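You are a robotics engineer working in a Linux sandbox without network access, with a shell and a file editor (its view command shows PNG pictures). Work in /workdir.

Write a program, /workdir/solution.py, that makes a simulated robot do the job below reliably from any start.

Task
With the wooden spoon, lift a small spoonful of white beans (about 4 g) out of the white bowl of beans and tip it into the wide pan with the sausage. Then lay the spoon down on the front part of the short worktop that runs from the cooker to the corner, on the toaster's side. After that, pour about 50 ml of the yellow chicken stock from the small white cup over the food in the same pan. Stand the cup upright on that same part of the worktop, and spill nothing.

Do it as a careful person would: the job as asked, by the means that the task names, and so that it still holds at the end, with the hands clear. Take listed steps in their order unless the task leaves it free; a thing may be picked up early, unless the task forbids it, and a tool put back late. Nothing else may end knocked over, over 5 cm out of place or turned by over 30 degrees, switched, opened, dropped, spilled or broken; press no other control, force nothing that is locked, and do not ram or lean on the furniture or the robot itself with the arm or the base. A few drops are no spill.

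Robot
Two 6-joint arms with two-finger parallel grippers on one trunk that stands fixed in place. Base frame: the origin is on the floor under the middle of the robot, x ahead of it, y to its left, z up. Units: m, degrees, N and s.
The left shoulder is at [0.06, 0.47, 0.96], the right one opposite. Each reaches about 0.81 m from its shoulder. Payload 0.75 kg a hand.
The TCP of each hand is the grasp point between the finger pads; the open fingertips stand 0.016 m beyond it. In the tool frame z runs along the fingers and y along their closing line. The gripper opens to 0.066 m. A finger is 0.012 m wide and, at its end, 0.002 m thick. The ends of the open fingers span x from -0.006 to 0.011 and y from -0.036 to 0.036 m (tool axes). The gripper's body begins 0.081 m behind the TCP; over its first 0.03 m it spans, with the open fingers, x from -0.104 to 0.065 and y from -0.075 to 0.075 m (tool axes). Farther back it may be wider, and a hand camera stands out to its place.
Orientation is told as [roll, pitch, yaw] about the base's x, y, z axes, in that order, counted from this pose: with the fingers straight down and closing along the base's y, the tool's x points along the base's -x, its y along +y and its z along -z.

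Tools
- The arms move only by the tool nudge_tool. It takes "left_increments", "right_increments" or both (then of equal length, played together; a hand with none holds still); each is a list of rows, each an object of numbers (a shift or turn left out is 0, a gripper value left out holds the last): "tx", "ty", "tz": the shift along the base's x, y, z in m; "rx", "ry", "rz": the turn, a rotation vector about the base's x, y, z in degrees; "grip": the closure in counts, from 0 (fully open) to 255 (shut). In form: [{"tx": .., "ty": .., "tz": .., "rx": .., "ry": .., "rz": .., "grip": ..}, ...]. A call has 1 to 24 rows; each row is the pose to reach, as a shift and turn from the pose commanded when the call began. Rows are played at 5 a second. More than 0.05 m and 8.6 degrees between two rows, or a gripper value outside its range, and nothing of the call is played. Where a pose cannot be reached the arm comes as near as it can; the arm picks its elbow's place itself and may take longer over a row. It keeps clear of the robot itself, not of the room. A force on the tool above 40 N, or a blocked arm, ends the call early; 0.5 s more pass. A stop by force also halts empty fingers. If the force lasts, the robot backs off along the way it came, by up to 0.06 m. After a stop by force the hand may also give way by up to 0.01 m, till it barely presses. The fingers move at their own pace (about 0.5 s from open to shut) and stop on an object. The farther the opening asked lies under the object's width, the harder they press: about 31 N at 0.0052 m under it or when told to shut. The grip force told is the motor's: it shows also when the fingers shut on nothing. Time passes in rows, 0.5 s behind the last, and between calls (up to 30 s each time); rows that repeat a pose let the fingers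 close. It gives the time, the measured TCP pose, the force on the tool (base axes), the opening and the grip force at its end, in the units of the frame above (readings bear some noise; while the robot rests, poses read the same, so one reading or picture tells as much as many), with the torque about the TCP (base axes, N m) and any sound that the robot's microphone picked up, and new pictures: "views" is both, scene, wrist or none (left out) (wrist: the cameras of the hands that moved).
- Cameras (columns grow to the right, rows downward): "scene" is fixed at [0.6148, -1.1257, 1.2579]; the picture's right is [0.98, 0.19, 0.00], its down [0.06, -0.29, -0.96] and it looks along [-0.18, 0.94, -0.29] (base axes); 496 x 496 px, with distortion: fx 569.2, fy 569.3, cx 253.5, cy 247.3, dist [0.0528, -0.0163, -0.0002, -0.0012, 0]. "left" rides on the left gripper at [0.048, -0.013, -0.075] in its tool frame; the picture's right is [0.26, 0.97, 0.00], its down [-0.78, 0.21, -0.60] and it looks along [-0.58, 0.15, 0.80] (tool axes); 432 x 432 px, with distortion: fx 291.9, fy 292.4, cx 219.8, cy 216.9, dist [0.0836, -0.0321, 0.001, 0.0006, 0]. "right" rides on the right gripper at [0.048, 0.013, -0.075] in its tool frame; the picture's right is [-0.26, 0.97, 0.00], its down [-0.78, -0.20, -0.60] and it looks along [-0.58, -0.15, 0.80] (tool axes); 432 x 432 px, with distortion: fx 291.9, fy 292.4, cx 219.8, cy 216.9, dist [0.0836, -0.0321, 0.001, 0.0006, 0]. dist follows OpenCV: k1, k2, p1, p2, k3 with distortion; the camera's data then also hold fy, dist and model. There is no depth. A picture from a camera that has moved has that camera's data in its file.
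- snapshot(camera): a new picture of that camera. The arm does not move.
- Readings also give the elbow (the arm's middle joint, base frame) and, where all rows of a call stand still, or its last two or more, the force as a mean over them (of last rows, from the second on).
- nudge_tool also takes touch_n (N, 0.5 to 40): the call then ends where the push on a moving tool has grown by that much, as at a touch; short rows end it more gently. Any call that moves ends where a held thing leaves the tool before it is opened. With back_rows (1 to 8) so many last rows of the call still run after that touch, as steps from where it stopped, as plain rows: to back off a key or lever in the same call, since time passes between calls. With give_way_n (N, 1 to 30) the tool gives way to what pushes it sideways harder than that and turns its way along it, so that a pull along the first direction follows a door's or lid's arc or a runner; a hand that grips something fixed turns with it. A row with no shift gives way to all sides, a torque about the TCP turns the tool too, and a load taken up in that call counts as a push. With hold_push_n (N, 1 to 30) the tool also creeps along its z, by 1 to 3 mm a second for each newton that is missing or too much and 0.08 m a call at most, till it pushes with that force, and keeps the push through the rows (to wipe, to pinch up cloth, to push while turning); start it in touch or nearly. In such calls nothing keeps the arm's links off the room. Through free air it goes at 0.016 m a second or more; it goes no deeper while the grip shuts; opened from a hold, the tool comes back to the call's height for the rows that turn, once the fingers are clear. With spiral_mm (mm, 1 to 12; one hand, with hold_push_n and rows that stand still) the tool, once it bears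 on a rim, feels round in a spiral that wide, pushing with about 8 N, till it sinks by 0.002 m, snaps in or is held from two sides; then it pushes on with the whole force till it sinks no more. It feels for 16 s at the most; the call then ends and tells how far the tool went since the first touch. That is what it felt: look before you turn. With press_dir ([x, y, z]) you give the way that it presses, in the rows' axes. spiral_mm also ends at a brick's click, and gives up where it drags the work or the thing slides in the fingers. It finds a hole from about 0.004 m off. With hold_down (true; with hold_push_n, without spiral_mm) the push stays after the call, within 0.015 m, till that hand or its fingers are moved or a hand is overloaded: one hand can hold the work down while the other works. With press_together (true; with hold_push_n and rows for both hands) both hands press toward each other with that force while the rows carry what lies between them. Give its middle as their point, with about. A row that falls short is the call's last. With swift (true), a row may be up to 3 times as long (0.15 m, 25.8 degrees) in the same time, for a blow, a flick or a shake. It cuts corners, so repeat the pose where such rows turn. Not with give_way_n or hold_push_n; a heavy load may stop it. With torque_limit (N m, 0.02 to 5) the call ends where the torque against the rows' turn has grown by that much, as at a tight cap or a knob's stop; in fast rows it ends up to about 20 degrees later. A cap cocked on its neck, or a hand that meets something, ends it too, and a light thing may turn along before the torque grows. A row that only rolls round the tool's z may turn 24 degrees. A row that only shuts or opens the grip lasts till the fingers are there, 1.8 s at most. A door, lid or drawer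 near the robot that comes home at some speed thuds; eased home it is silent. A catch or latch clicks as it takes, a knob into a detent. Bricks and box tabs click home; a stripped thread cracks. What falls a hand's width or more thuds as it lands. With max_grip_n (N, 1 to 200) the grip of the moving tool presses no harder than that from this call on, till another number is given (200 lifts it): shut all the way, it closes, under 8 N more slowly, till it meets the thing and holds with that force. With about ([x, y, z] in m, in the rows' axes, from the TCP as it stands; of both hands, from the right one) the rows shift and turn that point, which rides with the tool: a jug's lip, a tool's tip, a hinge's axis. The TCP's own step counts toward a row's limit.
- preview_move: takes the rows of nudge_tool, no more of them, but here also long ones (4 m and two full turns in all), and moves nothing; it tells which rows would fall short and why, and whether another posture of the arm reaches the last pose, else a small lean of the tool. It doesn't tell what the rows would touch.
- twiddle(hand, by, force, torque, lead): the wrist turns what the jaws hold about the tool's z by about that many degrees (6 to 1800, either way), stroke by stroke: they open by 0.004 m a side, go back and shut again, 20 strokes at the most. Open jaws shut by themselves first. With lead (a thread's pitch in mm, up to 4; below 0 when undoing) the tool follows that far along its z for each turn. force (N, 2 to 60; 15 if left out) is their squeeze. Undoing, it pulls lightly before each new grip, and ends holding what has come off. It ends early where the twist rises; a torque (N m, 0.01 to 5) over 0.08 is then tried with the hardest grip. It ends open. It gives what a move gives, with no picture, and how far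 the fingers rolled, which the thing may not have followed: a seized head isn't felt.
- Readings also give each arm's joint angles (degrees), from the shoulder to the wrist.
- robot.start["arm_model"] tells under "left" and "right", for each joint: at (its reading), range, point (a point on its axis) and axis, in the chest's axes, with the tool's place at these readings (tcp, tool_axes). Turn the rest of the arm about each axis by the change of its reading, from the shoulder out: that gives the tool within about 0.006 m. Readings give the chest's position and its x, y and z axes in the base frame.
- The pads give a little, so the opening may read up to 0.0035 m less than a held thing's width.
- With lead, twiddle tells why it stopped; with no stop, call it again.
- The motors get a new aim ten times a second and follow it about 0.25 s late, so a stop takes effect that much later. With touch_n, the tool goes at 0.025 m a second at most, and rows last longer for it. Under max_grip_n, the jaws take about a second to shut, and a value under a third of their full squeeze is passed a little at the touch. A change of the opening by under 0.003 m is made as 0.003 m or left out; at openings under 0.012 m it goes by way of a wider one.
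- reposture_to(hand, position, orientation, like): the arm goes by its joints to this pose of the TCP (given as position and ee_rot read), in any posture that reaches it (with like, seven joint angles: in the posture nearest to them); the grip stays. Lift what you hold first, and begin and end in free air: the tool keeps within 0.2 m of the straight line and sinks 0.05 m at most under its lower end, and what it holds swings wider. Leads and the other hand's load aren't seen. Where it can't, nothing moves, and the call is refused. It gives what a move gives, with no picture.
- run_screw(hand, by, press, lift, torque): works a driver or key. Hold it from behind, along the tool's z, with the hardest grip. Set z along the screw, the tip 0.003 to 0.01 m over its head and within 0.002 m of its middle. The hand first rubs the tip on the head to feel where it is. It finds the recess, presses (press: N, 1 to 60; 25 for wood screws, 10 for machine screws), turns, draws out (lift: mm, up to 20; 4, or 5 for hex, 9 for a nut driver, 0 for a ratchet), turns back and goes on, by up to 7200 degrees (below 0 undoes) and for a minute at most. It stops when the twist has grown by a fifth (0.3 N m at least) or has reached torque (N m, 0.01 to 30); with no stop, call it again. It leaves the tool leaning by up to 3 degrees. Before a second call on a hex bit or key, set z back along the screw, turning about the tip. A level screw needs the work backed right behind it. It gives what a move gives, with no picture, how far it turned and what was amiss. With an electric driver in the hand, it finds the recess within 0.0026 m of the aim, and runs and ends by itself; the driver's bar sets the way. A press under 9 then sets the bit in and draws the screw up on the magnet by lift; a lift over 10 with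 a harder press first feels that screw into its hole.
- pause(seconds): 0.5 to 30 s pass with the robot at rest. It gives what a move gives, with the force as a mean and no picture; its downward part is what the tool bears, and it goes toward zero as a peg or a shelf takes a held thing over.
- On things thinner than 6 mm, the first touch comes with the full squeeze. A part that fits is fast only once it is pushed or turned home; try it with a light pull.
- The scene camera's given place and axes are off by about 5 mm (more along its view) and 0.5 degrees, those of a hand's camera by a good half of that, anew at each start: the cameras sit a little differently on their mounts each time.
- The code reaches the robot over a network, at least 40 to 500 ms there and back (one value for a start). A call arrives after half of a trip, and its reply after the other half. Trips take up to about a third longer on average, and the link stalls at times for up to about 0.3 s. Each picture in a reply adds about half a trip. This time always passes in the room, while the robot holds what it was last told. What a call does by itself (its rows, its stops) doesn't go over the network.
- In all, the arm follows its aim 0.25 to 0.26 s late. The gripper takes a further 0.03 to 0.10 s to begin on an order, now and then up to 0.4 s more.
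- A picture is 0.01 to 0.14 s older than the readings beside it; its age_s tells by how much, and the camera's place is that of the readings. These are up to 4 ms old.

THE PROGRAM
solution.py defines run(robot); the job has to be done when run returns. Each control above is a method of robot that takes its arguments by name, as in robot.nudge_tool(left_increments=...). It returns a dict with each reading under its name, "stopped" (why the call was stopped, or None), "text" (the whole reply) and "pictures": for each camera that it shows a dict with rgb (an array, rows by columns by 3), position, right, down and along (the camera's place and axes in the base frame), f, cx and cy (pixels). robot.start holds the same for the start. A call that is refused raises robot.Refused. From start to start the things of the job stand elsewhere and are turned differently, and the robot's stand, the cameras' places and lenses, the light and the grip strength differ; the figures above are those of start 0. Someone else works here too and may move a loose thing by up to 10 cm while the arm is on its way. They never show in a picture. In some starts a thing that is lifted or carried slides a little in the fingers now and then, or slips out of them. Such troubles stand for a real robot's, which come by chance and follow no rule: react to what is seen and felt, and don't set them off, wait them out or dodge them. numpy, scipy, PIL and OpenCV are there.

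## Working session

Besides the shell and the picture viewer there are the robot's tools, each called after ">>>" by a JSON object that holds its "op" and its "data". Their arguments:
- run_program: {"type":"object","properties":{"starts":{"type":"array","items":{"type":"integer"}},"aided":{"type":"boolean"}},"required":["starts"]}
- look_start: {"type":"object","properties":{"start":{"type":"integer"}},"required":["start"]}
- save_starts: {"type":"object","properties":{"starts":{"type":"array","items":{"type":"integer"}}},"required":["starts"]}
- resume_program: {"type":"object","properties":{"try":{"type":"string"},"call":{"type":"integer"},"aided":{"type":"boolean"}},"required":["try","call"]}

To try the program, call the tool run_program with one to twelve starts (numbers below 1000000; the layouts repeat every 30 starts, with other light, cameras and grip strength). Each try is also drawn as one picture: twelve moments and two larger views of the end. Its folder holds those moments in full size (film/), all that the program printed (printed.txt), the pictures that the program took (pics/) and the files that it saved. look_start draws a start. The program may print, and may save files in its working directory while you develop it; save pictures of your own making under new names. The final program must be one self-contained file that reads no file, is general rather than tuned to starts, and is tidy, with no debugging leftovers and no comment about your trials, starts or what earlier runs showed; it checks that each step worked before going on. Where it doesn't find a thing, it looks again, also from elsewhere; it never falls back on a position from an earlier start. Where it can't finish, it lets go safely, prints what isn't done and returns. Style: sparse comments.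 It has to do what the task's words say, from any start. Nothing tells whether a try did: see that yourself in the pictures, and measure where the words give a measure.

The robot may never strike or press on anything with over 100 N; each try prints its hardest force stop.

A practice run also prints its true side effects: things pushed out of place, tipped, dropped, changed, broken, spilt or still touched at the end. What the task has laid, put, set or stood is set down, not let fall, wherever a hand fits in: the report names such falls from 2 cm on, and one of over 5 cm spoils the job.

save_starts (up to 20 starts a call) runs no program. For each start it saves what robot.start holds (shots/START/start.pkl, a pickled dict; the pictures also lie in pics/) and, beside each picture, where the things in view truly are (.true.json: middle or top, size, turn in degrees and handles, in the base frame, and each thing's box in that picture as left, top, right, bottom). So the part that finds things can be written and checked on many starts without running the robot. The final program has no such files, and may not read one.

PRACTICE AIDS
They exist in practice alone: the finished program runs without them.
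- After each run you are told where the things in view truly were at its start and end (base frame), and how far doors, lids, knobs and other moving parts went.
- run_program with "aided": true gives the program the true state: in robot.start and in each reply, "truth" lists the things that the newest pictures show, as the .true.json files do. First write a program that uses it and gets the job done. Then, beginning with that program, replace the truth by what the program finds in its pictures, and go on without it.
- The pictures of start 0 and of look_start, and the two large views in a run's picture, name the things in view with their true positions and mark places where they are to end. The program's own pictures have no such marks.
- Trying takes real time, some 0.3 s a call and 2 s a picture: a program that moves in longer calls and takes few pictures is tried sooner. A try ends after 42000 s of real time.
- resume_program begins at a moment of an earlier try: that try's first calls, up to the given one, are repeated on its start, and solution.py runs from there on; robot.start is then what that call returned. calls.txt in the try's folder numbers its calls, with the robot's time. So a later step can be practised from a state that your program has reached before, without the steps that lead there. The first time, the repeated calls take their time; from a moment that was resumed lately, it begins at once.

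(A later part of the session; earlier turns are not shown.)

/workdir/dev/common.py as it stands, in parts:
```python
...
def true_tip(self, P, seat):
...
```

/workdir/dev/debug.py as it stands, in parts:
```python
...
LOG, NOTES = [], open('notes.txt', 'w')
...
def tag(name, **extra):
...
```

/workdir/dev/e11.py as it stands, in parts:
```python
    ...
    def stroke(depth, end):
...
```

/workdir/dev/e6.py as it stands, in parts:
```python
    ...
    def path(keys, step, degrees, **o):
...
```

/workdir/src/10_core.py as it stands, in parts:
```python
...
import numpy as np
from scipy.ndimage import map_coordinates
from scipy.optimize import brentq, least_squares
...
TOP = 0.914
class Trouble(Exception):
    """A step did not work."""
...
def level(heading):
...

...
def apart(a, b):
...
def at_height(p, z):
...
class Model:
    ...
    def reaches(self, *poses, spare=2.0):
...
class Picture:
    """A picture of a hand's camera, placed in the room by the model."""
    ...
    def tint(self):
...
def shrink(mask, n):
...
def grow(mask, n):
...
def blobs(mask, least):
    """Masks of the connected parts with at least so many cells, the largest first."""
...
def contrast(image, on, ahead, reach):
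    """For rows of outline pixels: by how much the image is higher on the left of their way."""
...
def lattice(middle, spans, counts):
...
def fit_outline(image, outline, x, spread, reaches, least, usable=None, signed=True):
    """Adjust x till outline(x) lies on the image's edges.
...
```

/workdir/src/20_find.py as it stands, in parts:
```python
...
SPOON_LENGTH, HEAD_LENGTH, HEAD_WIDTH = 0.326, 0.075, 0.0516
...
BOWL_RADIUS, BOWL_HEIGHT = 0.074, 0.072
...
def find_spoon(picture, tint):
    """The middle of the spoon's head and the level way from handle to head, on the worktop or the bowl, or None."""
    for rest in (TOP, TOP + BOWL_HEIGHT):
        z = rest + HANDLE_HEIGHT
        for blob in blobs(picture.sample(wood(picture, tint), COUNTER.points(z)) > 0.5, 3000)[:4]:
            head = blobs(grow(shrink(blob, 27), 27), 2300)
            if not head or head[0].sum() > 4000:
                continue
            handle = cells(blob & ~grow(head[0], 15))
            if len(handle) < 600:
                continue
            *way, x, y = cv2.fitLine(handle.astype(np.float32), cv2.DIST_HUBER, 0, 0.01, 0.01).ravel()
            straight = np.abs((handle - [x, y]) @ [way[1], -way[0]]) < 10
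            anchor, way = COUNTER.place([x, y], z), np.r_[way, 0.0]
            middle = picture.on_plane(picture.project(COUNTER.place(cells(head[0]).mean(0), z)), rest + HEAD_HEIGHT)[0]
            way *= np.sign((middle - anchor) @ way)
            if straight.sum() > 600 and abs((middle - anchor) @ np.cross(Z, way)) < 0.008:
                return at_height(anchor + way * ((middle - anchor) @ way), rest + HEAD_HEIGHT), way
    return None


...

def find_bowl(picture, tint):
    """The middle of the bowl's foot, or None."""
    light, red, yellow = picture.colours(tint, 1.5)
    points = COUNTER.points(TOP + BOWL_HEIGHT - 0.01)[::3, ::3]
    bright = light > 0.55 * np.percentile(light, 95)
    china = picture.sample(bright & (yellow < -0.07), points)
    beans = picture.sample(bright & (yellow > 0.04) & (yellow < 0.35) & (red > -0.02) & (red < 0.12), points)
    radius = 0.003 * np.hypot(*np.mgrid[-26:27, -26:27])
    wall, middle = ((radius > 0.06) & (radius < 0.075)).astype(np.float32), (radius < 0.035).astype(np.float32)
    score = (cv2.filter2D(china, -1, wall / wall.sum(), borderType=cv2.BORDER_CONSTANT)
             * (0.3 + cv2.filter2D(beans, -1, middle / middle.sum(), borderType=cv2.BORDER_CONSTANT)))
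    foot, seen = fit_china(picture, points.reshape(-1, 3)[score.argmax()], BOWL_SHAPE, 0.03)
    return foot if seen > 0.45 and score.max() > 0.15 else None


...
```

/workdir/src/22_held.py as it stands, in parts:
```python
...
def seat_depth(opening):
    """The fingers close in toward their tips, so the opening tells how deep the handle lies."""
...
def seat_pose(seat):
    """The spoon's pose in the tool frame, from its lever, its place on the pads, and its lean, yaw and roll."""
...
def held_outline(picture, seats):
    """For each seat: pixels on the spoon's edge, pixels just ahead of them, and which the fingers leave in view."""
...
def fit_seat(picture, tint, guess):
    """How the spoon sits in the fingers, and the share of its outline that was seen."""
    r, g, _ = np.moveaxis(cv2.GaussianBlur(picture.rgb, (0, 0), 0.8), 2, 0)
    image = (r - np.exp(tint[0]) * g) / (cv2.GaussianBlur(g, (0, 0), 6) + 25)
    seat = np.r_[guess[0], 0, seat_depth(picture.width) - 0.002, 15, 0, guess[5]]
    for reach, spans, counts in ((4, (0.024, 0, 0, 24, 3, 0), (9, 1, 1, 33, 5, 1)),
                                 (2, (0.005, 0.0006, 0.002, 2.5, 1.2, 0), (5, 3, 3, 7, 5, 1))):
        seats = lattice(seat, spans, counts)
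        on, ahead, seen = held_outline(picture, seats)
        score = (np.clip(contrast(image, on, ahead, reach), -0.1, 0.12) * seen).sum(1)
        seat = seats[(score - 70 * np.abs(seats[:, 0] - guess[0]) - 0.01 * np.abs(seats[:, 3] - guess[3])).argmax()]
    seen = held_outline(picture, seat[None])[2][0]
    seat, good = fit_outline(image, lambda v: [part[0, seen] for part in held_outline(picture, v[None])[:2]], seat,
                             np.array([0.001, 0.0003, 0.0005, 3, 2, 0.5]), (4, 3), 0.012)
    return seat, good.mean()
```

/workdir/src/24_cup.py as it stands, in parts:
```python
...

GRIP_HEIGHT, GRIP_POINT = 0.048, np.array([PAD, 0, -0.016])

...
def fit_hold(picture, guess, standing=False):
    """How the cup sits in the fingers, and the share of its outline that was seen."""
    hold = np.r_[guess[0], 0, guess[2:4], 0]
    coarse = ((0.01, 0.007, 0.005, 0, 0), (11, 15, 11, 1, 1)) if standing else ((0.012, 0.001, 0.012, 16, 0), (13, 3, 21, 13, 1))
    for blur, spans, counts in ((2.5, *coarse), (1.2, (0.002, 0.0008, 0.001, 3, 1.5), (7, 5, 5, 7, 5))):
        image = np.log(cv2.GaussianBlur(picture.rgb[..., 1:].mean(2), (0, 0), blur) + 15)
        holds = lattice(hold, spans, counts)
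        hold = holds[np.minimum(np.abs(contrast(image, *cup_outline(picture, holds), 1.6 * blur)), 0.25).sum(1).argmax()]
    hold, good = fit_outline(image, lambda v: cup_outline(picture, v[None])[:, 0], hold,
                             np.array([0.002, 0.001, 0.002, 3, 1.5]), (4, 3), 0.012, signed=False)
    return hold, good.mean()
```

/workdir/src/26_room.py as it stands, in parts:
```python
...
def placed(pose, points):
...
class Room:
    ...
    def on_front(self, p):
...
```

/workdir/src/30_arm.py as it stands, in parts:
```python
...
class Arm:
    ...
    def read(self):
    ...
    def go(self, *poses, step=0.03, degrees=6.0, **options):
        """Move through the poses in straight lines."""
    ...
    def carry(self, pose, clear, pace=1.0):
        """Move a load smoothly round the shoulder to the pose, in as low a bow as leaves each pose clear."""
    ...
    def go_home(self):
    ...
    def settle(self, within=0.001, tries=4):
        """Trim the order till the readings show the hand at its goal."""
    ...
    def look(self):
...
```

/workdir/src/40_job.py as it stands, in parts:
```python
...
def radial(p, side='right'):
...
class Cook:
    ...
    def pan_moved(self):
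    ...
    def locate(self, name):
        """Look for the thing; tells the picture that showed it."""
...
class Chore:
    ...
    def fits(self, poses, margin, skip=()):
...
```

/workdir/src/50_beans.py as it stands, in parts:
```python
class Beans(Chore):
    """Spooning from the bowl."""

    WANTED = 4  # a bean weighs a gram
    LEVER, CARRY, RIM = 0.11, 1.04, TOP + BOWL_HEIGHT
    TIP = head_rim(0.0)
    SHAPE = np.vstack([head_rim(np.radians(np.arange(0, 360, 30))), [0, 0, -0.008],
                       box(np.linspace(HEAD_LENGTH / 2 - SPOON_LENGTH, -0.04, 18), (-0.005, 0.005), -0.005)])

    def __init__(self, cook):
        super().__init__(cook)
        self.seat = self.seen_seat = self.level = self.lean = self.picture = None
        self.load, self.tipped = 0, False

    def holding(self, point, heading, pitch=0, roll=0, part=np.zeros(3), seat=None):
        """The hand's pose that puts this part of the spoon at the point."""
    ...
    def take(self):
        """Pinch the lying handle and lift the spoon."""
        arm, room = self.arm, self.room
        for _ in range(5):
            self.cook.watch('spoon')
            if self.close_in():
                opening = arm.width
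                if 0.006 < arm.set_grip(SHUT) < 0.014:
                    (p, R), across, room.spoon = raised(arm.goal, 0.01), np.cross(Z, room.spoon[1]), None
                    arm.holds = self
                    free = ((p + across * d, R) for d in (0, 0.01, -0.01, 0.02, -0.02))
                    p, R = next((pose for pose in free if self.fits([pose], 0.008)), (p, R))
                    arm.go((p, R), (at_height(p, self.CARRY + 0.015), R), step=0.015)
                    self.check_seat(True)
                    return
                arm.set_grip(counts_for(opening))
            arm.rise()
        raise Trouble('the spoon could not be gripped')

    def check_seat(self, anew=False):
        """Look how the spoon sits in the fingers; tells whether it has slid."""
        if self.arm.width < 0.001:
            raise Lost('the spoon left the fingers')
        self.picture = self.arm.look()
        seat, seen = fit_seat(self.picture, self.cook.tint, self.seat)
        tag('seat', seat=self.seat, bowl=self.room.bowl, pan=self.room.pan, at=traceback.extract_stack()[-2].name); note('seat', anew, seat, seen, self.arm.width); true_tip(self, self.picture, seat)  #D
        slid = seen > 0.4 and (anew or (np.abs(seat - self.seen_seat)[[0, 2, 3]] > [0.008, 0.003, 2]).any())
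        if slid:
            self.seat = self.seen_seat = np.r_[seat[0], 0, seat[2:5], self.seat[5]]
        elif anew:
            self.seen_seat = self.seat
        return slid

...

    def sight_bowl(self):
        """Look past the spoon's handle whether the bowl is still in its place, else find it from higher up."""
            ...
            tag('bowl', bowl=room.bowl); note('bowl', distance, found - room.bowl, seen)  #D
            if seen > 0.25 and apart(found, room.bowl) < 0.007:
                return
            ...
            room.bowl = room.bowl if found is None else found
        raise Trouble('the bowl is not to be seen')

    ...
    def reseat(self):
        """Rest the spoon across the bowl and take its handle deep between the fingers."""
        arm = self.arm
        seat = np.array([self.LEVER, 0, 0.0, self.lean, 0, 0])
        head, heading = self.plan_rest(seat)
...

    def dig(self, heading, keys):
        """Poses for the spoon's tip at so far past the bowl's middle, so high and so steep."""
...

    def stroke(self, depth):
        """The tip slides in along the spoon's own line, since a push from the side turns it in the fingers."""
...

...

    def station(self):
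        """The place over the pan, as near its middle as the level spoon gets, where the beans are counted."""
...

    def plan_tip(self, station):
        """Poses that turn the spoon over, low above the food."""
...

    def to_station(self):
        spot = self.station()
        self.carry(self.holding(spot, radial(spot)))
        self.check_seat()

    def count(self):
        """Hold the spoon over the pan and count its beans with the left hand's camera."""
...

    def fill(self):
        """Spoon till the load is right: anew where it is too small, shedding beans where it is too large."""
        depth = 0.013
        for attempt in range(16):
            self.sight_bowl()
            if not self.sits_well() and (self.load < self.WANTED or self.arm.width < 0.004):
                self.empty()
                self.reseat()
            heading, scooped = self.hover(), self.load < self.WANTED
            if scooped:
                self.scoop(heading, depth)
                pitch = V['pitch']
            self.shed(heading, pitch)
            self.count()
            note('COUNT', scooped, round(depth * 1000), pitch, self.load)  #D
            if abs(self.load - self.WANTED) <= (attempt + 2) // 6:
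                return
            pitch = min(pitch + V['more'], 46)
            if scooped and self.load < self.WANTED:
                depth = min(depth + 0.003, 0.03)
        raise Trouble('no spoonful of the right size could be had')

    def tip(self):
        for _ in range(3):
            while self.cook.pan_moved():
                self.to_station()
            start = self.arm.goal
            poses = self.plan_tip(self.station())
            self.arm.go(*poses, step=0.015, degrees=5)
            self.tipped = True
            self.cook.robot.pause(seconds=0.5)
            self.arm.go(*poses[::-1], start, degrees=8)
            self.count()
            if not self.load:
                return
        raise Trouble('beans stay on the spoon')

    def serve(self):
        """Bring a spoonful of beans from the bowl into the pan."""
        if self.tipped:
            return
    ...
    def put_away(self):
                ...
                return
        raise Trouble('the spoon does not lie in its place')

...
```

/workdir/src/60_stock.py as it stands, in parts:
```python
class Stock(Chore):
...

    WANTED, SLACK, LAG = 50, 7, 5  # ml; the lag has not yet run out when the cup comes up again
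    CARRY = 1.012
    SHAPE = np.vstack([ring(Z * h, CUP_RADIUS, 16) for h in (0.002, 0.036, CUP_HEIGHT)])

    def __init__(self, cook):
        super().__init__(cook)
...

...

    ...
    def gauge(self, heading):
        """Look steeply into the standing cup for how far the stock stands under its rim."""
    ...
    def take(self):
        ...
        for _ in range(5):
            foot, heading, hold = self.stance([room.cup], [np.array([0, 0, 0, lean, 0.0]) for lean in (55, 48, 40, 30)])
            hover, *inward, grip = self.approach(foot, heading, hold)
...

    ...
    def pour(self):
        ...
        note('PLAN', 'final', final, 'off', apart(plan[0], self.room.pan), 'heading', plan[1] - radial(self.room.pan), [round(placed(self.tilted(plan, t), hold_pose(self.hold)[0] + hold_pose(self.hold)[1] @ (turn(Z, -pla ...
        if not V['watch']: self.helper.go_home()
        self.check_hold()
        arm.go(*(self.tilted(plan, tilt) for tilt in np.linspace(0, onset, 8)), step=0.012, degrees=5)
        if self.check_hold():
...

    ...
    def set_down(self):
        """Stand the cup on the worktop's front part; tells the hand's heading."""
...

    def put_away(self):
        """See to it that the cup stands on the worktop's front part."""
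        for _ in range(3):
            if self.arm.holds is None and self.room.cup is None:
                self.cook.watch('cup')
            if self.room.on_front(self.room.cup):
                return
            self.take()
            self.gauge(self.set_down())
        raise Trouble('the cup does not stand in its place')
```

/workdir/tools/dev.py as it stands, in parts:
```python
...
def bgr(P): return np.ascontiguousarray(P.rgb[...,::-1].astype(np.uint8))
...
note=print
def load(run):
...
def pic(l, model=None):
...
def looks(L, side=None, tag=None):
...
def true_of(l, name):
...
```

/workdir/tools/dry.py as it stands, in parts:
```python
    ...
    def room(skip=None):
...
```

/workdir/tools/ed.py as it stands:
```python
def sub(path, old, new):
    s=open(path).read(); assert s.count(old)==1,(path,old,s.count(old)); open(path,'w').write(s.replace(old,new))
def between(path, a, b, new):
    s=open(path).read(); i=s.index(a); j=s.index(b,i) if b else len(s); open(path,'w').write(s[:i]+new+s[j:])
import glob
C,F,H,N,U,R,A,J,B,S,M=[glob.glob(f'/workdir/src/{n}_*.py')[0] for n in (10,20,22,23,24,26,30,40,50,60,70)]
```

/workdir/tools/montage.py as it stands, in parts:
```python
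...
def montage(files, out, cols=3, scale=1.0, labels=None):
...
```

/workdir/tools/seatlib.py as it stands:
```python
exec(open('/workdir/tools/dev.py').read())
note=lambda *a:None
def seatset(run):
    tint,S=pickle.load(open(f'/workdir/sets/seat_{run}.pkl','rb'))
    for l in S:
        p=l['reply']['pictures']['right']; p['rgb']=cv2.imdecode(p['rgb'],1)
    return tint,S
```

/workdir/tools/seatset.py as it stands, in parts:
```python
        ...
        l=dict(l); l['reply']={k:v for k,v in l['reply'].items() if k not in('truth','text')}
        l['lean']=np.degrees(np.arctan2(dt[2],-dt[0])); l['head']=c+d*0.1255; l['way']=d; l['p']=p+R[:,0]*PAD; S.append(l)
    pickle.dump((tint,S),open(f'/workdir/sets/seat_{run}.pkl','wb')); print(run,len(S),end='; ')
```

View /workdir/view/a.png

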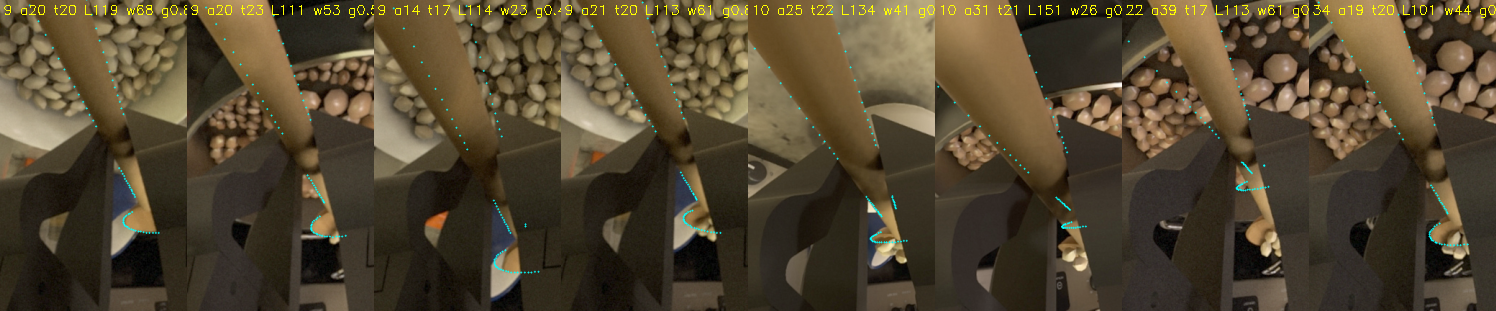

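```bash
cd /workdir && python3 - <<'EOF'
s=open('/workdir/tools/seatset.py').read()
s=s.replace("S=[]\n","S=[]\n    off=(looks(L,tag='seat')[0]['bowl']-next(true_of(l,'bean bowl') for l in looks(L,tag='bowl')[1:] if true_of(l,'bean bowl'))['centre'])*[1,1,0]\n")
s=s.replace("S.append(l)","l['lever']=(l['head']+off-l['p'])@d; l['z']=((l['head']+off-l['lever']*d-p)@R)[2]; S.append(l)")
open('/workdir/tools/seatset.py','w').write(s)
EOF
python3 tools/seatset.py 027_start34 027_start22 027_start14 027_start9 026_start3 026_start10 026_start7 026_start2 026_start0 026_start14 026_start22 >/dev/null
cat > tools/seateval.py <<'EOF'
exec(open('/workdir/tools/seatlib.py').read())
import multiprocessing as mp
cv2.setNumThreads(1)
def fit2(picture, tint, guess, ky=0.0, sz=0.0005, syaw=2, sy=0.0003, cz=0, cyaw=3, kl=70, ka=0.01, sl=0.001):
    r, g, b = np.moveaxis(cv2.GaussianBlur(picture.rgb, (0, 0), 0.8), 2, 0)
    image = (r - np.exp(tint[0]) * g + ky * (g - np.exp(tint[1]) * b)) / (cv2.GaussianBlur(g, (0, 0), 6) + 25) / (1 + ky)
    seat = np.r_[guess[0], -0.0005, seat_depth(picture.width) - 0.002, 15, 0, guess[5]]
    for reach, spans, counts in ((4, (0.024, 0, cz, 24, cyaw, 0), (9, 1, 3 if cz else 1, 33, 5 if cyaw else 1, 1)),
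                                 (2, (0.005, 0.0006, 0.002, 2.5, min(1.2, syaw), 0), (5, 3, 3, 7, 5, 1))):
        seats = lattice(seat, spans, counts)
        on, ahead, seen = held_outline(picture, seats)
        score = (np.clip(contrast(image, on, ahead, reach), -0.1, 0.12) * seen).sum(1)
        seat = seats[(score - kl * np.abs(seats[:, 0] - guess[0]) - ka * np.abs(seats[:, 3] - guess[3])).argmax()]
    seen = held_outline(picture, seat[None])[2][0]
    seat, good = fit_outline(image, lambda v: [part[0, seen] for part in held_outline(picture, v[None])[:2]], seat,
                             np.array([sl, sy, sz, 3, syaw, 0.5]), (4, 3), 0.012)
    return seat, good.mean()
CFG=eval(sys.argv[1])
def one(f):
    run=os.path.basename(f)[5:-4]; tint,S=seatset(run); out=[]
    for l in S:
        if l['at'] in('to_station','count'): continue
        P=pic(l); g0=np.r_[0.11,0,0,20 if P.width<0.008 else 0,0,0]
        out.append([[s[3]-l['lean'],(s[0]-l['lever'])*1000,(s[2]-l['z'])*1000,g,P.width*1e4,((P.hand[1]@placed(seat_pose(s),X*0.03)+P.hand[0])[2]-(l['head']+l['way']*0.03)[2])*1000,l['lever']*1000] for c in CFG for s,g in [fit2(P,tint,g0,**c)]])
    out=np.array(out); out[...,[0,1,2,5]]-=np.median(out[...,[0,1,2,5]],axis=(0,1)); return out
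with mp.Pool(2) as pool: Rs=np.concatenate(pool.map(one,sorted(glob.glob('/workdir/sets/seat_*'))))
print(len(Rs),'true lever pct',np.percentile(Rs[:,0,6],[2,16,50,84,98]).round())
for i,c in enumerate(CFG):
    r=Rs[:,i]; q=lambda v:np.percentile(np.abs(v),[50,90,99]).round(1)
    print(c,'lean',q(r[:,0]),'lever',q(r[:,1]),'tipz',q(r[:,5]),'seen',np.percentile(r[:,3],[5,50]).round(2))
EOF
OMP_NUM_THREADS=1 python3 tools/seateval.py '[{},dict(cz=0.004,sz=0.002),dict(cz=0.004,sz=0.002,cyaw=0,syaw=0.3),dict(cz=0.004,sz=0.002,cyaw=0,syaw=0.3,sl=0.005),dict(cz=0.004,sz=0.002,cyaw=0,syaw=0.3,sl=0.005,ky=0.6),dict(cz=0.004,sz=0.002,sl=0.005,ky=0.6)]'
```

```text
173 true lever pct [ 93. 105. 111. 115. 118.]
{} lean [ 0.5  2.7 25. ] lever [ 2.7  9.2 21.7] tipz [ 1.6  9.2 50.3] seen [0.36 0.79]
{'cz': 0.004, 'sz': 0.002} lean [ 0.4  2.6 10.5] lever [ 2.6  9.3 19.5] tipz [ 1.7  8.9 24.9] seen [0.48 0.79]
{'cz': 0.004, 'sz': 0.002, 'cyaw': 0, 'syaw': 0.3} lean [ 0.4  1.5 13.9] lever [ 2.7  9.7 17.7] tipz [ 1.3  5.2 31.1] seen [0.4  0.79]
{'cz': 0.004, 'sz': 0.002, 'cyaw': 0, 'syaw': 0.3, 'sl': 0.005} lean [ 0.4  1.7 13.9] lever [ 3.1 10.8 23. ] tipz [ 1.4  5.5 31.3] seen [0.42 0.81]
{'cz': 0.004, 'sz': 0.002, 'cyaw': 0, 'syaw': 0.3, 'sl': 0.005, 'ky': 0.6} lean [ 0.4  2.1 12.3] lever [ 2.4 10.2 18.7] tipz [ 1.4  6.6 24.2] seen [0.38 0.79]
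{'cz': 0.004, 'sz': 0.002, 'sl': 0.005, 'ky': 0.6} lean [ 0.4  2.6 12.3] lever [ 2.2  8.6 25.6] tipz [ 1.5  8.5 24.2] seen [0.44 0.79]
```

```bash
cd /workdir && cat >> tools/seateval.py <<'EOF'
    print('   out',[f'a{x[0]:.0f}z{x[5]:.0f}g{x[3]:.2f}w{x[4]:.0f}' for x in r if abs(x[5])>9])
EOF
OMP_NUM_THREADS=1 python3 tools/seateval.py '[dict(cz=0.004,sz=0.002,cyaw=0,syaw=0.3,**k) for k in ({},dict(kl=200,ka=0.04),dict(kl=200,ka=0.04,ky=0.4,sy=0.0001))]' | sed "s/'cz': 0.004, 'sz': 0.002, 'cyaw': 0, 'syaw': 0.3//"
```

```text
173 true lever pct [ 93. 105. 111. 115. 118.]
{} lean [ 0.3  1.6 14. ] lever [ 2.4  9.6 18.5] tipz [ 1.3  5.6 31.4] seen [0.4  0.79]
   out ['a3z-11g0.82w59', 'a4z-12g0.82w56', 'a0z-12g0.82w70', 'a1z-13g0.78w70', 'a0z-12g0.82w70', 'a0z-12g0.80w63', 'a-17z40g0.37w60', 'a-13z28g0.20w60', 'a-4z13g0.50w61', 'a-7z15g0.37w60', 'a-30z62g0.31w28', 'a3z-10g0.59w44']
{, 'kl': 200, 'ka': 0.04} lean [ 0.4  2.  17.2] lever [ 2.4  9.4 16.6] tipz [ 1.3  5.9 39.1] seen [0.39 0.8 ]
   out ['a3z-11g0.82w59', 'a4z-12g0.82w56', 'a0z-12g0.82w70', 'a1z-13g0.78w70', 'a0z-12g0.82w70', 'a0z-12g0.80w63', 'a-17z40g0.37w60', 'a-13z28g0.20w60', 'a-18z39g0.20w61', 'a-7z15g0.37w60', 'a-30z62g0.31w28', 'a3z-10g0.59w44']
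{, 'kl': 200, 'ka': 0.04, 'ky': 0.4, 'sy': 0.0001} lean [ 0.3  1.9 17.4] lever [ 2.2  9.  15.8] tipz [ 1.4  6.6 39.6] seen [0.32 0.8 ]
   out ['a3z-10g0.78w59', 'a3z-12g0.86w56', 'a0z-12g0.79w70', 'a1z-13g0.75w70', 'a0z-12g0.79w70', 'a0z-10g0.80w63', 'a-17z40g0.25w60', 'a-17z34g0.26w59', 'a-13z29g0.20w60', 'a-18z40g0.14w61', 'a-7z14g0.28w60', 'a-24z51g0.18w28', 'a-17z39g0.20w60', 'a3z-10g0.59w44', 'a3z-14g0.75w61']
```

```bash
cd /workdir && cat > /tmp/a.py <<'EOF'
exec(open('/workdir/tools/dev.py').read())
L=load('027_start9'); ims=[bgr(pic(l)) for l in looks(L,tag='spoon')[-10:-9]]
c=looks(L,tag='count'); ims.append(bgr(pic(c[-1]))); ims.append(bgr(pic(looks(L,tag='bowl')[-1])))
L=load('027_start14'); ims.append(bgr(pic(looks(L,tag='seat')[-1]))); ims.append(bgr(pic(looks(L,tag='count')[-1])))
montage(ims,'/workdir/view/a.png',5,0.72)
EOF
python3 /tmp/a.py
```

```text
(no output)
```

View /workdir/view/a.png

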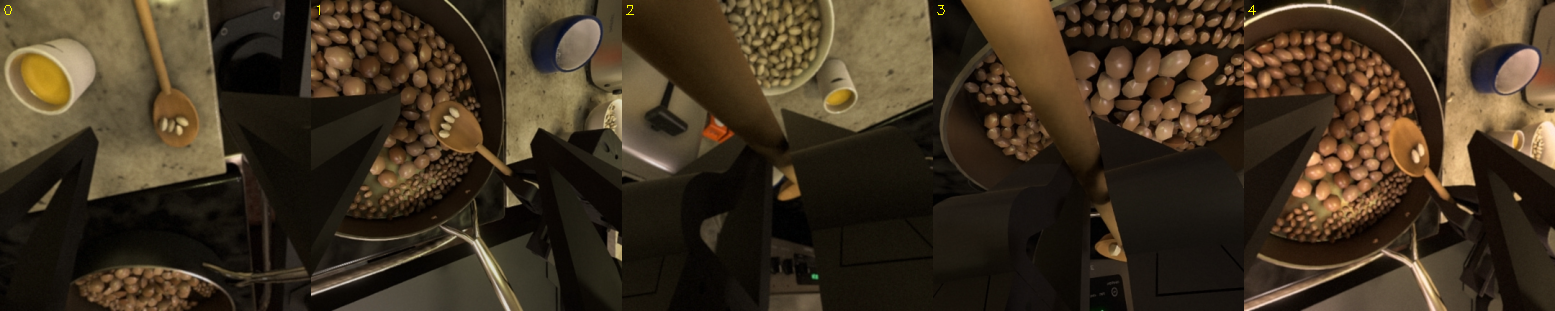

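```bash
cd /workdir && cat > /tmp/a.py <<'EOF'
exec(open('/workdir/tools/dev.py').read())
ims=[];lab=[]
for run in ('026_start7','026_start2'):
    L=load(run); ls=looks(L,tag='pour')
    T=[[m for m in L[:[id(x) for x in L].index(id(l))] if m['kind']=='move'][-1]['reply']['clock'] for l in ls]
    for k in (0,1,2,4): ims.append(bgr(pic(ls[k]))[0:330,40:400]); lab.append(f'{run[9:]} t{T[k]-T[0]:.0f}')
    print(run,T[0],L[-1]['reply']['clock'])
montage(ims,'/workdir/view/a.png',4,1.0,lab)
EOF
python3 /tmp/a.py
```

```text
026_start7 524.6 555.1
026_start2 399.3 432.1
```

View /workdir/view/a.png

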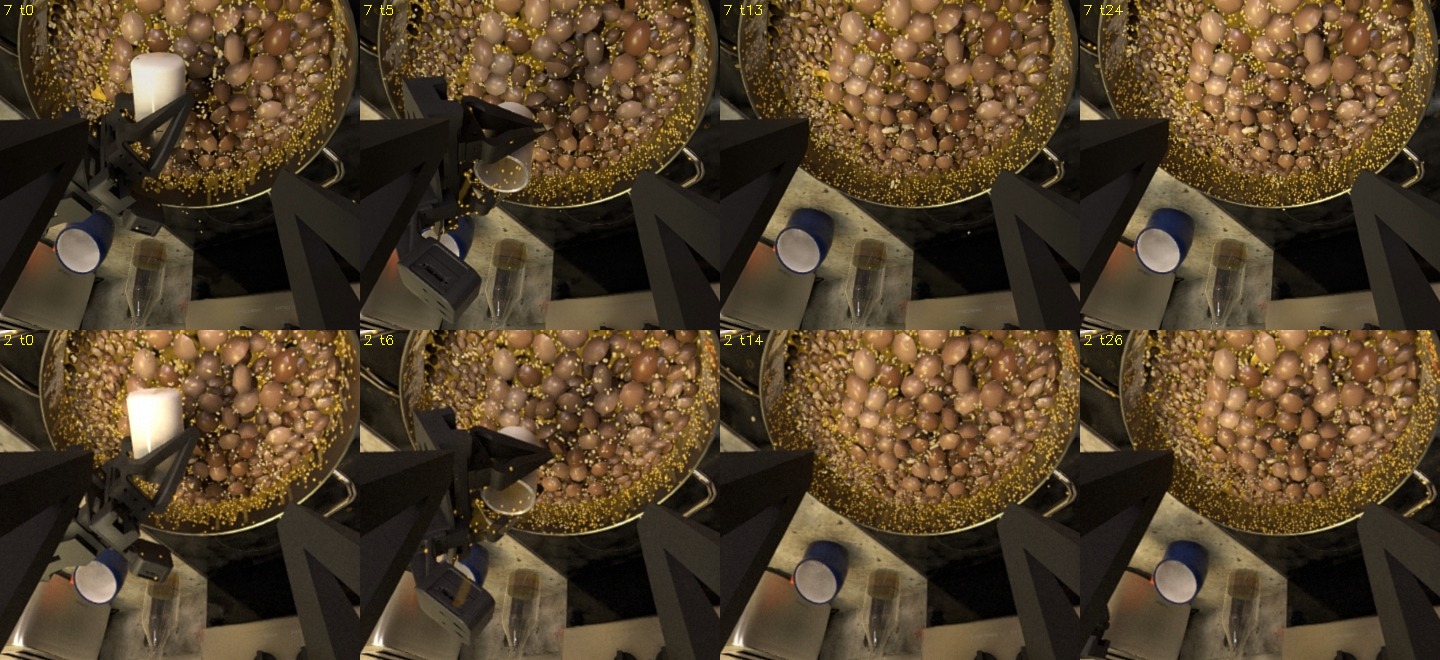

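```bash
cd /workdir && tail -28 runs/026_start7/calls.txt | awk '{printf "%s%s ", $2,substr($4,1,1)}'; echo; python3 - <<'EOF'
exec(open('/workdir/tools/ed.py').read())
# seat fit
between(H,"    seat = np.r_[guess[0], 0, seat_depth","        seats = lattice(seat",'''    seat = np.r_[guess[0], -0.0005, seat_depth(picture.width) - 0.002, 15, 0, guess[5]]
    for reach, spans, counts in ((4, (0.024, 0, 0.004, 24, 0, 0), (9, 1, 3, 33, 1, 1)),
                                 (2, (0.005, 0.0006, 0.002, 2.5, 0.3, 0), (5, 3, 3, 7, 3, 1))):
''')
sub(H,"np.array([0.001, 0.0003, 0.0005, 3, 2, 0.5])","np.array([0.001, 0.0003, 0.002, 3, 0.3, 0.5])")
sub(H,"score - 70 * np.abs","score - 120 * np.abs")
sub(C,"from scipy.ndimage import map_coordinates","from scipy.ndimage import binary_fill_holes, map_coordinates")
sub(F,"head = blobs(grow(shrink(blob, 27), 27), 2300)","head = blobs(grow(shrink(binary_fill_holes(blob), 27), 27), 2300)")
sub(F,"def find_bowl(picture, tint):","def find_bowl(picture, tint, least=0.45):")
sub(F,"seen > 0.45 and score.max() > 0.15","seen > least and score.max() > least / 3")

between(B,'    def check_seat(self','    def sight_bowl(','''    def check_seat(self, anew=False, picture=None):
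        """Look how the spoon sits in the fingers; tells whether it has slid."""
        seat, seen = fit_seat(picture or self.arm.look(), self.cook.tint, self.seat)
        tag('seat', seat=self.seat, bowl=self.room.bowl, pan=self.room.pan, at=traceback.extract_stack()[-2].name); note('seat', anew, seat, seen, self.arm.width); true_tip(self, Picture(LOG[-1]['reply'], self.arm.model), seat)  #D
        slid = seen > 0.52 and (anew or (np.abs(seat - self.seat)[[0, 2, 3]] > [0.012, 0.003, 2.5]).any())
        if slid:
            self.seat = np.r_[seat[0], 0, seat[2:4], 0, self.seat[5]]
        return slid

    def sits_well(self):
        lever, _, depth, lean, _, roll = self.seat
        return (self.arm.width > 0.0053 and depth < 0.005 and roll == 0
                and abs(lever - self.LEVER) < 0.022 and abs(lean - self.LEAN) < 8)

''')
between(B,"            if seen > 0.25 and apart(found","        raise Trouble('the bowl is not",'''            found = found if seen > 0.25 else find_bowl(picture, self.cook.tint, 0.3)
            if found is not None:
                moved, room.bowl = apart(found, room.bowl), found
                if moved < 0.005:
                    self.check_seat(picture=picture)
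                    return
''')
sub(B,"0.0, self.lean, 0, 0])","0.001, self.LEAN, 0, 0])")
sub(B,"    LEVER, CARRY, RIM = 0.11, 1.04, TOP + BOWL_HEIGHT\n","    LEVER, LEAN = 0.11, 20\n    CARRY, RIM = 1.04, TOP + BOWL_HEIGHT\n")
sub(B,"self.seat = self.seen_seat = self.level = self.lean = self.picture = None","self.seat = self.level = None")
between(B,'    def stroke(self','    def station(','''    def stroke(self, size):
        """The tip slides in along the spoon's own line, since a push from the side turns it in the fingers."""
        top, low = self.level, max(self.level - 0.013 - 0.002 * size, TOP + 0.014)
        under, end = top - low - 0.021, min(0.034 + 0.004 * size, 0.038)
        return ((-0.027, top + 0.014, 46), (under, (top + 2 * low) / 3 + 0.003, 42), ((under + end) / 2, low, 36),
                (end, low + 0.003, 31), (end + 0.002, top, 21), (end, top + 0.025, 10), (end, self.RIM + 0.02, 3))

    def rocking(self, heading):
        spot = at_height(self.room.bowl - level(heading) * 0.005, self.RIM + 0.022)
        return [self.holding(spot, heading, 5, roll) for roll in (10, -10, 0)]

    def over_bowl(self, heading):
        return self.holding(at_height(self.room.bowl, self.CARRY - 0.01), heading)

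    def hover(self):
        """Bring the level spoon over the bowl, in a heading that leaves room for the work there; tells that heading."""
        for margin, heading in product((0.02, 0.008, 0.001), sorted(range(-120, 131, 5), key=lambda h: abs(h - 60))):
            if self.fits([*self.dig(heading, self.stroke(6)), *self.rocking(heading), self.over_bowl(heading)], margin, ['bowl']):
                self.carry(self.over_bowl(heading))
                return heading
        raise Trouble('there is no room to spoon from the bowl')

    def scoop(self, heading, size):
        arm, keys = self.arm, self.stroke(size)
        arm.go(*self.dig(heading, keys[:1]), step=0.015, degrees=5)
        if self.check_seat():
            arm.go(*self.dig(heading, keys[:1]))
        arm.settle(0.0015, 2)
        self.load = self.WANTED
        arm.go(*self.dig(heading, keys[1:]), step=0.005, degrees=2.5, free=False)
        self.check_seat()

    def shed(self, heading, pitch):
        """Rock and dip the spoon over the bowl, so that loose beans fall back."""
        rocking = [pose for pose in self.rocking(heading) if self.arm.model.reaches(pose, spare=-2)]
        self.arm.go(*rocking, *self.dig(heading, [(0.02, self.RIM + 0.01, pitch / 2)]), step=0.012, degrees=5)
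        self.arm.go(*self.dig(heading, [(0.01, self.RIM - 0.004, pitch)] * 3), step=0.01, degrees=3)
        self.arm.go(*self.dig(heading, [(0.03, self.RIM + 0.02, 0)]), self.over_bowl(heading), step=0.012, degrees=5)

    def empty(self):
        """Turn the spoon over in the bowl, so that all beans on it run back."""
        if not self.load:
            return
        heading = self.hover()
        for margin, (pitch, roll), side in product((0.012, 0.004), ((50, 55), (35, 65), (60, 35), (62, 0), (50, 0)), (1, -1)):
            poses = [self.holding(at_height(self.room.bowl, self.CARRY - 0.01 - 0.03 * s) - level(heading) * 0.012 * s,
                                  heading, pitch * s, side * roll * s) for s in np.linspace(0, 1, 7)]
            if self.fits(poses, margin, ['bowl']):
                note('EMPTY', margin, pitch, side * roll)  #D
                self.arm.go(*poses, poses[-1], degrees=5)
                self.arm.go(*poses[::-1], degrees=8)
                self.load = 0
                return
        raise Trouble('there is no room to empty the spoon')

''')
between(B,'    def to_station(self','    def count(','''    def to_station(self):
        spot = self.station()
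        self.carry(self.holding(spot, radial(spot)))

''')
between(B,'    def fill(self','    def put_away(','''    def fill(self):
        """Spoon till the load is right: shedding beans where it is a little too large, else anew."""
        size, pitch = 0, 30
        for attempt in range(30):
            self.sight_bowl()
            if not self.sits_well():
                self.empty()
                self.reseat()
            trim = 0 < self.load - self.WANTED <= 3 and pitch < 38
            if self.load > 1 and not trim:
                self.empty()
            heading, pitch = self.hover(), pitch + 4 if trim else 30
            if not trim:
                self.scoop(heading, size)
            self.shed(heading, pitch)
            self.count()
            note('COUNT', not trim, round(size * 10), pitch, self.load)  #D
            slack = 0 if attempt < 2 and self.sits_well() else 1 if attempt < 24 else 2
            if abs(self.load - self.WANTED) <= slack:
                return
            if not trim:
                size = np.clip(size + np.clip((self.WANTED - self.load) / 3, -1, 1), -3, 6)
        raise Trouble('no spoonful of the right size could be had')

    def tip(self):
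        """Turn the spoon over in the pan, and again if beans are seen to stay on it."""
        full = self.load
        for _ in range(2):
            while self.cook.pan_moved():
                self.to_station()
            start, poses = self.arm.goal, self.plan_tip(self.station())
            self.tipped = True
            self.arm.go(*poses, *poses[-1:] * 3, step=0.015, degrees=5)
            self.load = 0
            self.arm.go(*poses[::-1], start, degrees=8)
            self.count()
            if not self.load:
                return
        self.tipped = self.load < full
        if self.load > 1:
            raise Trouble('beans stay on the spoon')

    def serve(self):
        """Bring a spoonful of beans from the bowl into the pan."""
        if self.tipped:
            return
        if self.arm.holds is None:
            self.gauge()
            self.take()
        self.fill()
        self.tip()

''')
sub(B,"                    arm.holds = self\n","                    arm.holds, self.load = self, 0\n")
between(B,'        self.helper.go_home()\n        for _ in range(3):\n            if self.arm.holds is None:',"        raise Trouble('the spoon does not lie",'''        for _ in range(3):
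            if self.arm.holds:
                self.set_down()
            self.cook.locate('spoon')
            head, way = self.room.spoon
            note('LAID', head, way)  #D
            if head[2] < self.RIM and self.room.on_front(head + way * (HEAD_LENGTH - SPOON_LENGTH) / 2):
                return
            self.take()
''')

# cup
sub(U,"GRIP_HEIGHT, GRIP_POINT = 0.048,","GRIP_HEIGHT, GRIP_POINT = 0.03,")
between(U,"    hold = np.r_[guess[0], 0, guess[2:4], 0]","    for blur, spans",'''    hold = np.r_[guess[0], 0, guess[2] if standing else -0.017, guess[3], 0]
    coarse = ((0.01, 0.007, 0.005, 0, 0), (11, 15, 11, 1, 1)) if standing else ((0.012, 0, 0.024, 16, 0), (13, 1, 33, 13, 1))
''')
sub(S,"[np.array([0, 0, 0, lean, 0.0]) for lean in (55, 48, 40, 30)]","self.HOLDS")
sub(S,"    CARRY = 1.012\n","    CARRY = 1.012\n    # The grip is low, so that a cup that slides down still has wall between the fingers.\n    HOLDS = [np.array([0, 0, (lean - 55) * 0.0003, lean, 0]) for lean in (55, 48, 40, 30)]\n")
sub(S,"WANTED, SLACK, LAG = 50, 7, 5","WANTED, SLACK, LAG = 50, 8, 2.5")
EOF
sed -n '/def take(self)/,/def tilted/p' src/60_stock.py | head -5; python3 - <<'EOF'
import sys; sys.path.insert(0,'/workdir/tools')
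exec(open('/workdir/tools/dev.py').read())
L=load('027_start22'); T={}
for l in L:
    for t in l['reply'].get('truth',[]): T[t['name']]=t
for k,t in T.items():
    c=t.get('centre') or t.get('top')
    if c[1]<-0.1 and c[2]>0.9: print(k,np.round(np.array(c)-[.35,-.135,TOP],3),t.get('size'),t.get('yaw'))
EOF
```

```text
515.1n 515.3s 515.5s 520.9n 521.1s 524.6n 524.8s 525.6s 526.8n 529.6n 529.8s 530.0s 535.1n 535.4s 537.9n 538.0s 539.1s 540.1s 541.7n 543.3n 546.0n 546.1s 548.6n 548.9s 549.2s 550.2n 552.5n 555.1n 
    def take(self):
        arm, room = self.arm, self.room
        for _ in range(5):
            foot, heading, hold = self.stance([room.cup], self.HOLDS)
            hover, *inward, grip = self.approach(foot, heading, hold)
wooden spoon [ 0.116 -0.372  0.287] [0.326, 0.052, 0.014] 58.0
bean bowl [ 0.182 -0.317  0.036] [0.148, 0.144, 0.073] -74.0
short worktop [ 0.17  -0.255  0.   ] [0.48, 0.3] -90.0
small white cup [ 0.236 -0.143  0.036] [0.05, 0.049, 0.072] 35.0
toaster cancel button [ 0.295 -0.333  0.038] None None
toaster browning dial [ 0.283 -0.392  0.038] None None
salt pig [ 0.351 -0.114  0.059] [0.102, 0.108, 0.119] -108.0
cube salt shaker [ 0.376 -0.198  0.019] [0.036, 0.036, 0.038] -86.0
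cube pepper shaker [ 0.38  -0.237  0.019] [0.036, 0.036, 0.038] -81.0
toaster lever [ 0.396 -0.377  0.126] None None
toaster [ 0.427 -0.382  0.095] [0.17, 0.27, 0.19] -98.0
oil bottle stopper [ 0.505 -0.077  0.226] [0.033, 0.033, 0.018] -90.0
oil bottle [ 0.505 -0.077  0.107] [0.082, 0.082, 0.215] -90.0
pepper mill [ 0.575 -0.16   0.081] [0.05, 0.05, 0.162] -90.0
```

```bash
cd /workdir && ls && wc -l src/* && cat build.sh && cat dev/common.py && cat dev/variant.json && cat tools/ed.py
```

```text
__pycache__
build.sh
dev
pics
runs
sets
shots
solution.py
src
src_bak_023
start0
tools
view
  368 src/10_core.py
  142 src/20_find.py
   58 src/22_held.py
   40 src/23_count.py
   74 src/24_cup.py
   63 src/26_room.py
  154 src/30_arm.py
  120 src/40_job.py
  364 src/50_beans.py
  224 src/60_stock.py
   36 src/70_run.py
 1643 total
#!/bin/bash
# build.sh [experiment.py] -> solution.py with debug hooks;  build.sh final -> stripped
cd /workdir
if [ "$1" = final ]; then cat src/*.py | grep -v '#D$' > solution.py
else { cat src/*.py; cat dev/debug.py; [ -n "$1" ] && cat "$@"; echo 'run = debugged(run)'; } > solution.py; fi
python3 -m py_compile solution.py
import random, json
V = {k: random.SystemRandom().choice(v) for k, v in json.load(open('/workdir/dev/variant.json')).items()}
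def rel(arm, tag, name='wooden spoon'):
    t = truth(arm, name); p, R = arm.pose
    if t: note('TRUE', tag, arm.reply['clock'], 'w', arm.width, 'd', np.round((np.array(t['centre']) - p) @ R * 1000, 1), 'tilt', t['tilt'], t['foot_top_z'], t['centre'])
def true_tip(self, P, seat):
    t = truth(None, 'wooden spoon')
    if not t: return
    c = np.array(t['centre']); d = unit(c - t['handles'][0]); tip = c + d * 0.163
    f = lambda s: np.round((P.from_tool(placed(seat_pose(s), X * 0.0375)) - tip) * 1000).astype(int)
    note('TIPERR fit', f(seat), 'held', f(self.seat), 'pitch', round(-np.degrees(np.arcsin(d[2])), 1), round(-np.degrees(np.arcsin((P.hand[1] @ seat_pose(seat)[1])[2, 0])), 1))
{"extra":[0,0,0.02],"rate":[3.0,5.0],"pitch":[26],"more":[3],"watch":[1]}
def sub(path, old, new):
    s=open(path).read(); assert s.count(old)==1,(path,old,s.count(old)); open(path,'w').write(s.replace(old,new))
def between(path, a, b, new):
    s=open(path).read(); i=s.index(a); j=s.index(b,i) if b else len(s); open(path,'w').write(s[:i]+new+s[j:])
import glob
C,F,H,N,U,R,A,J,B,S,M=[glob.glob(f'/workdir/src/{n}_*.py')[0] for n in (10,20,22,23,24,26,30,40,50,60,70)]
```

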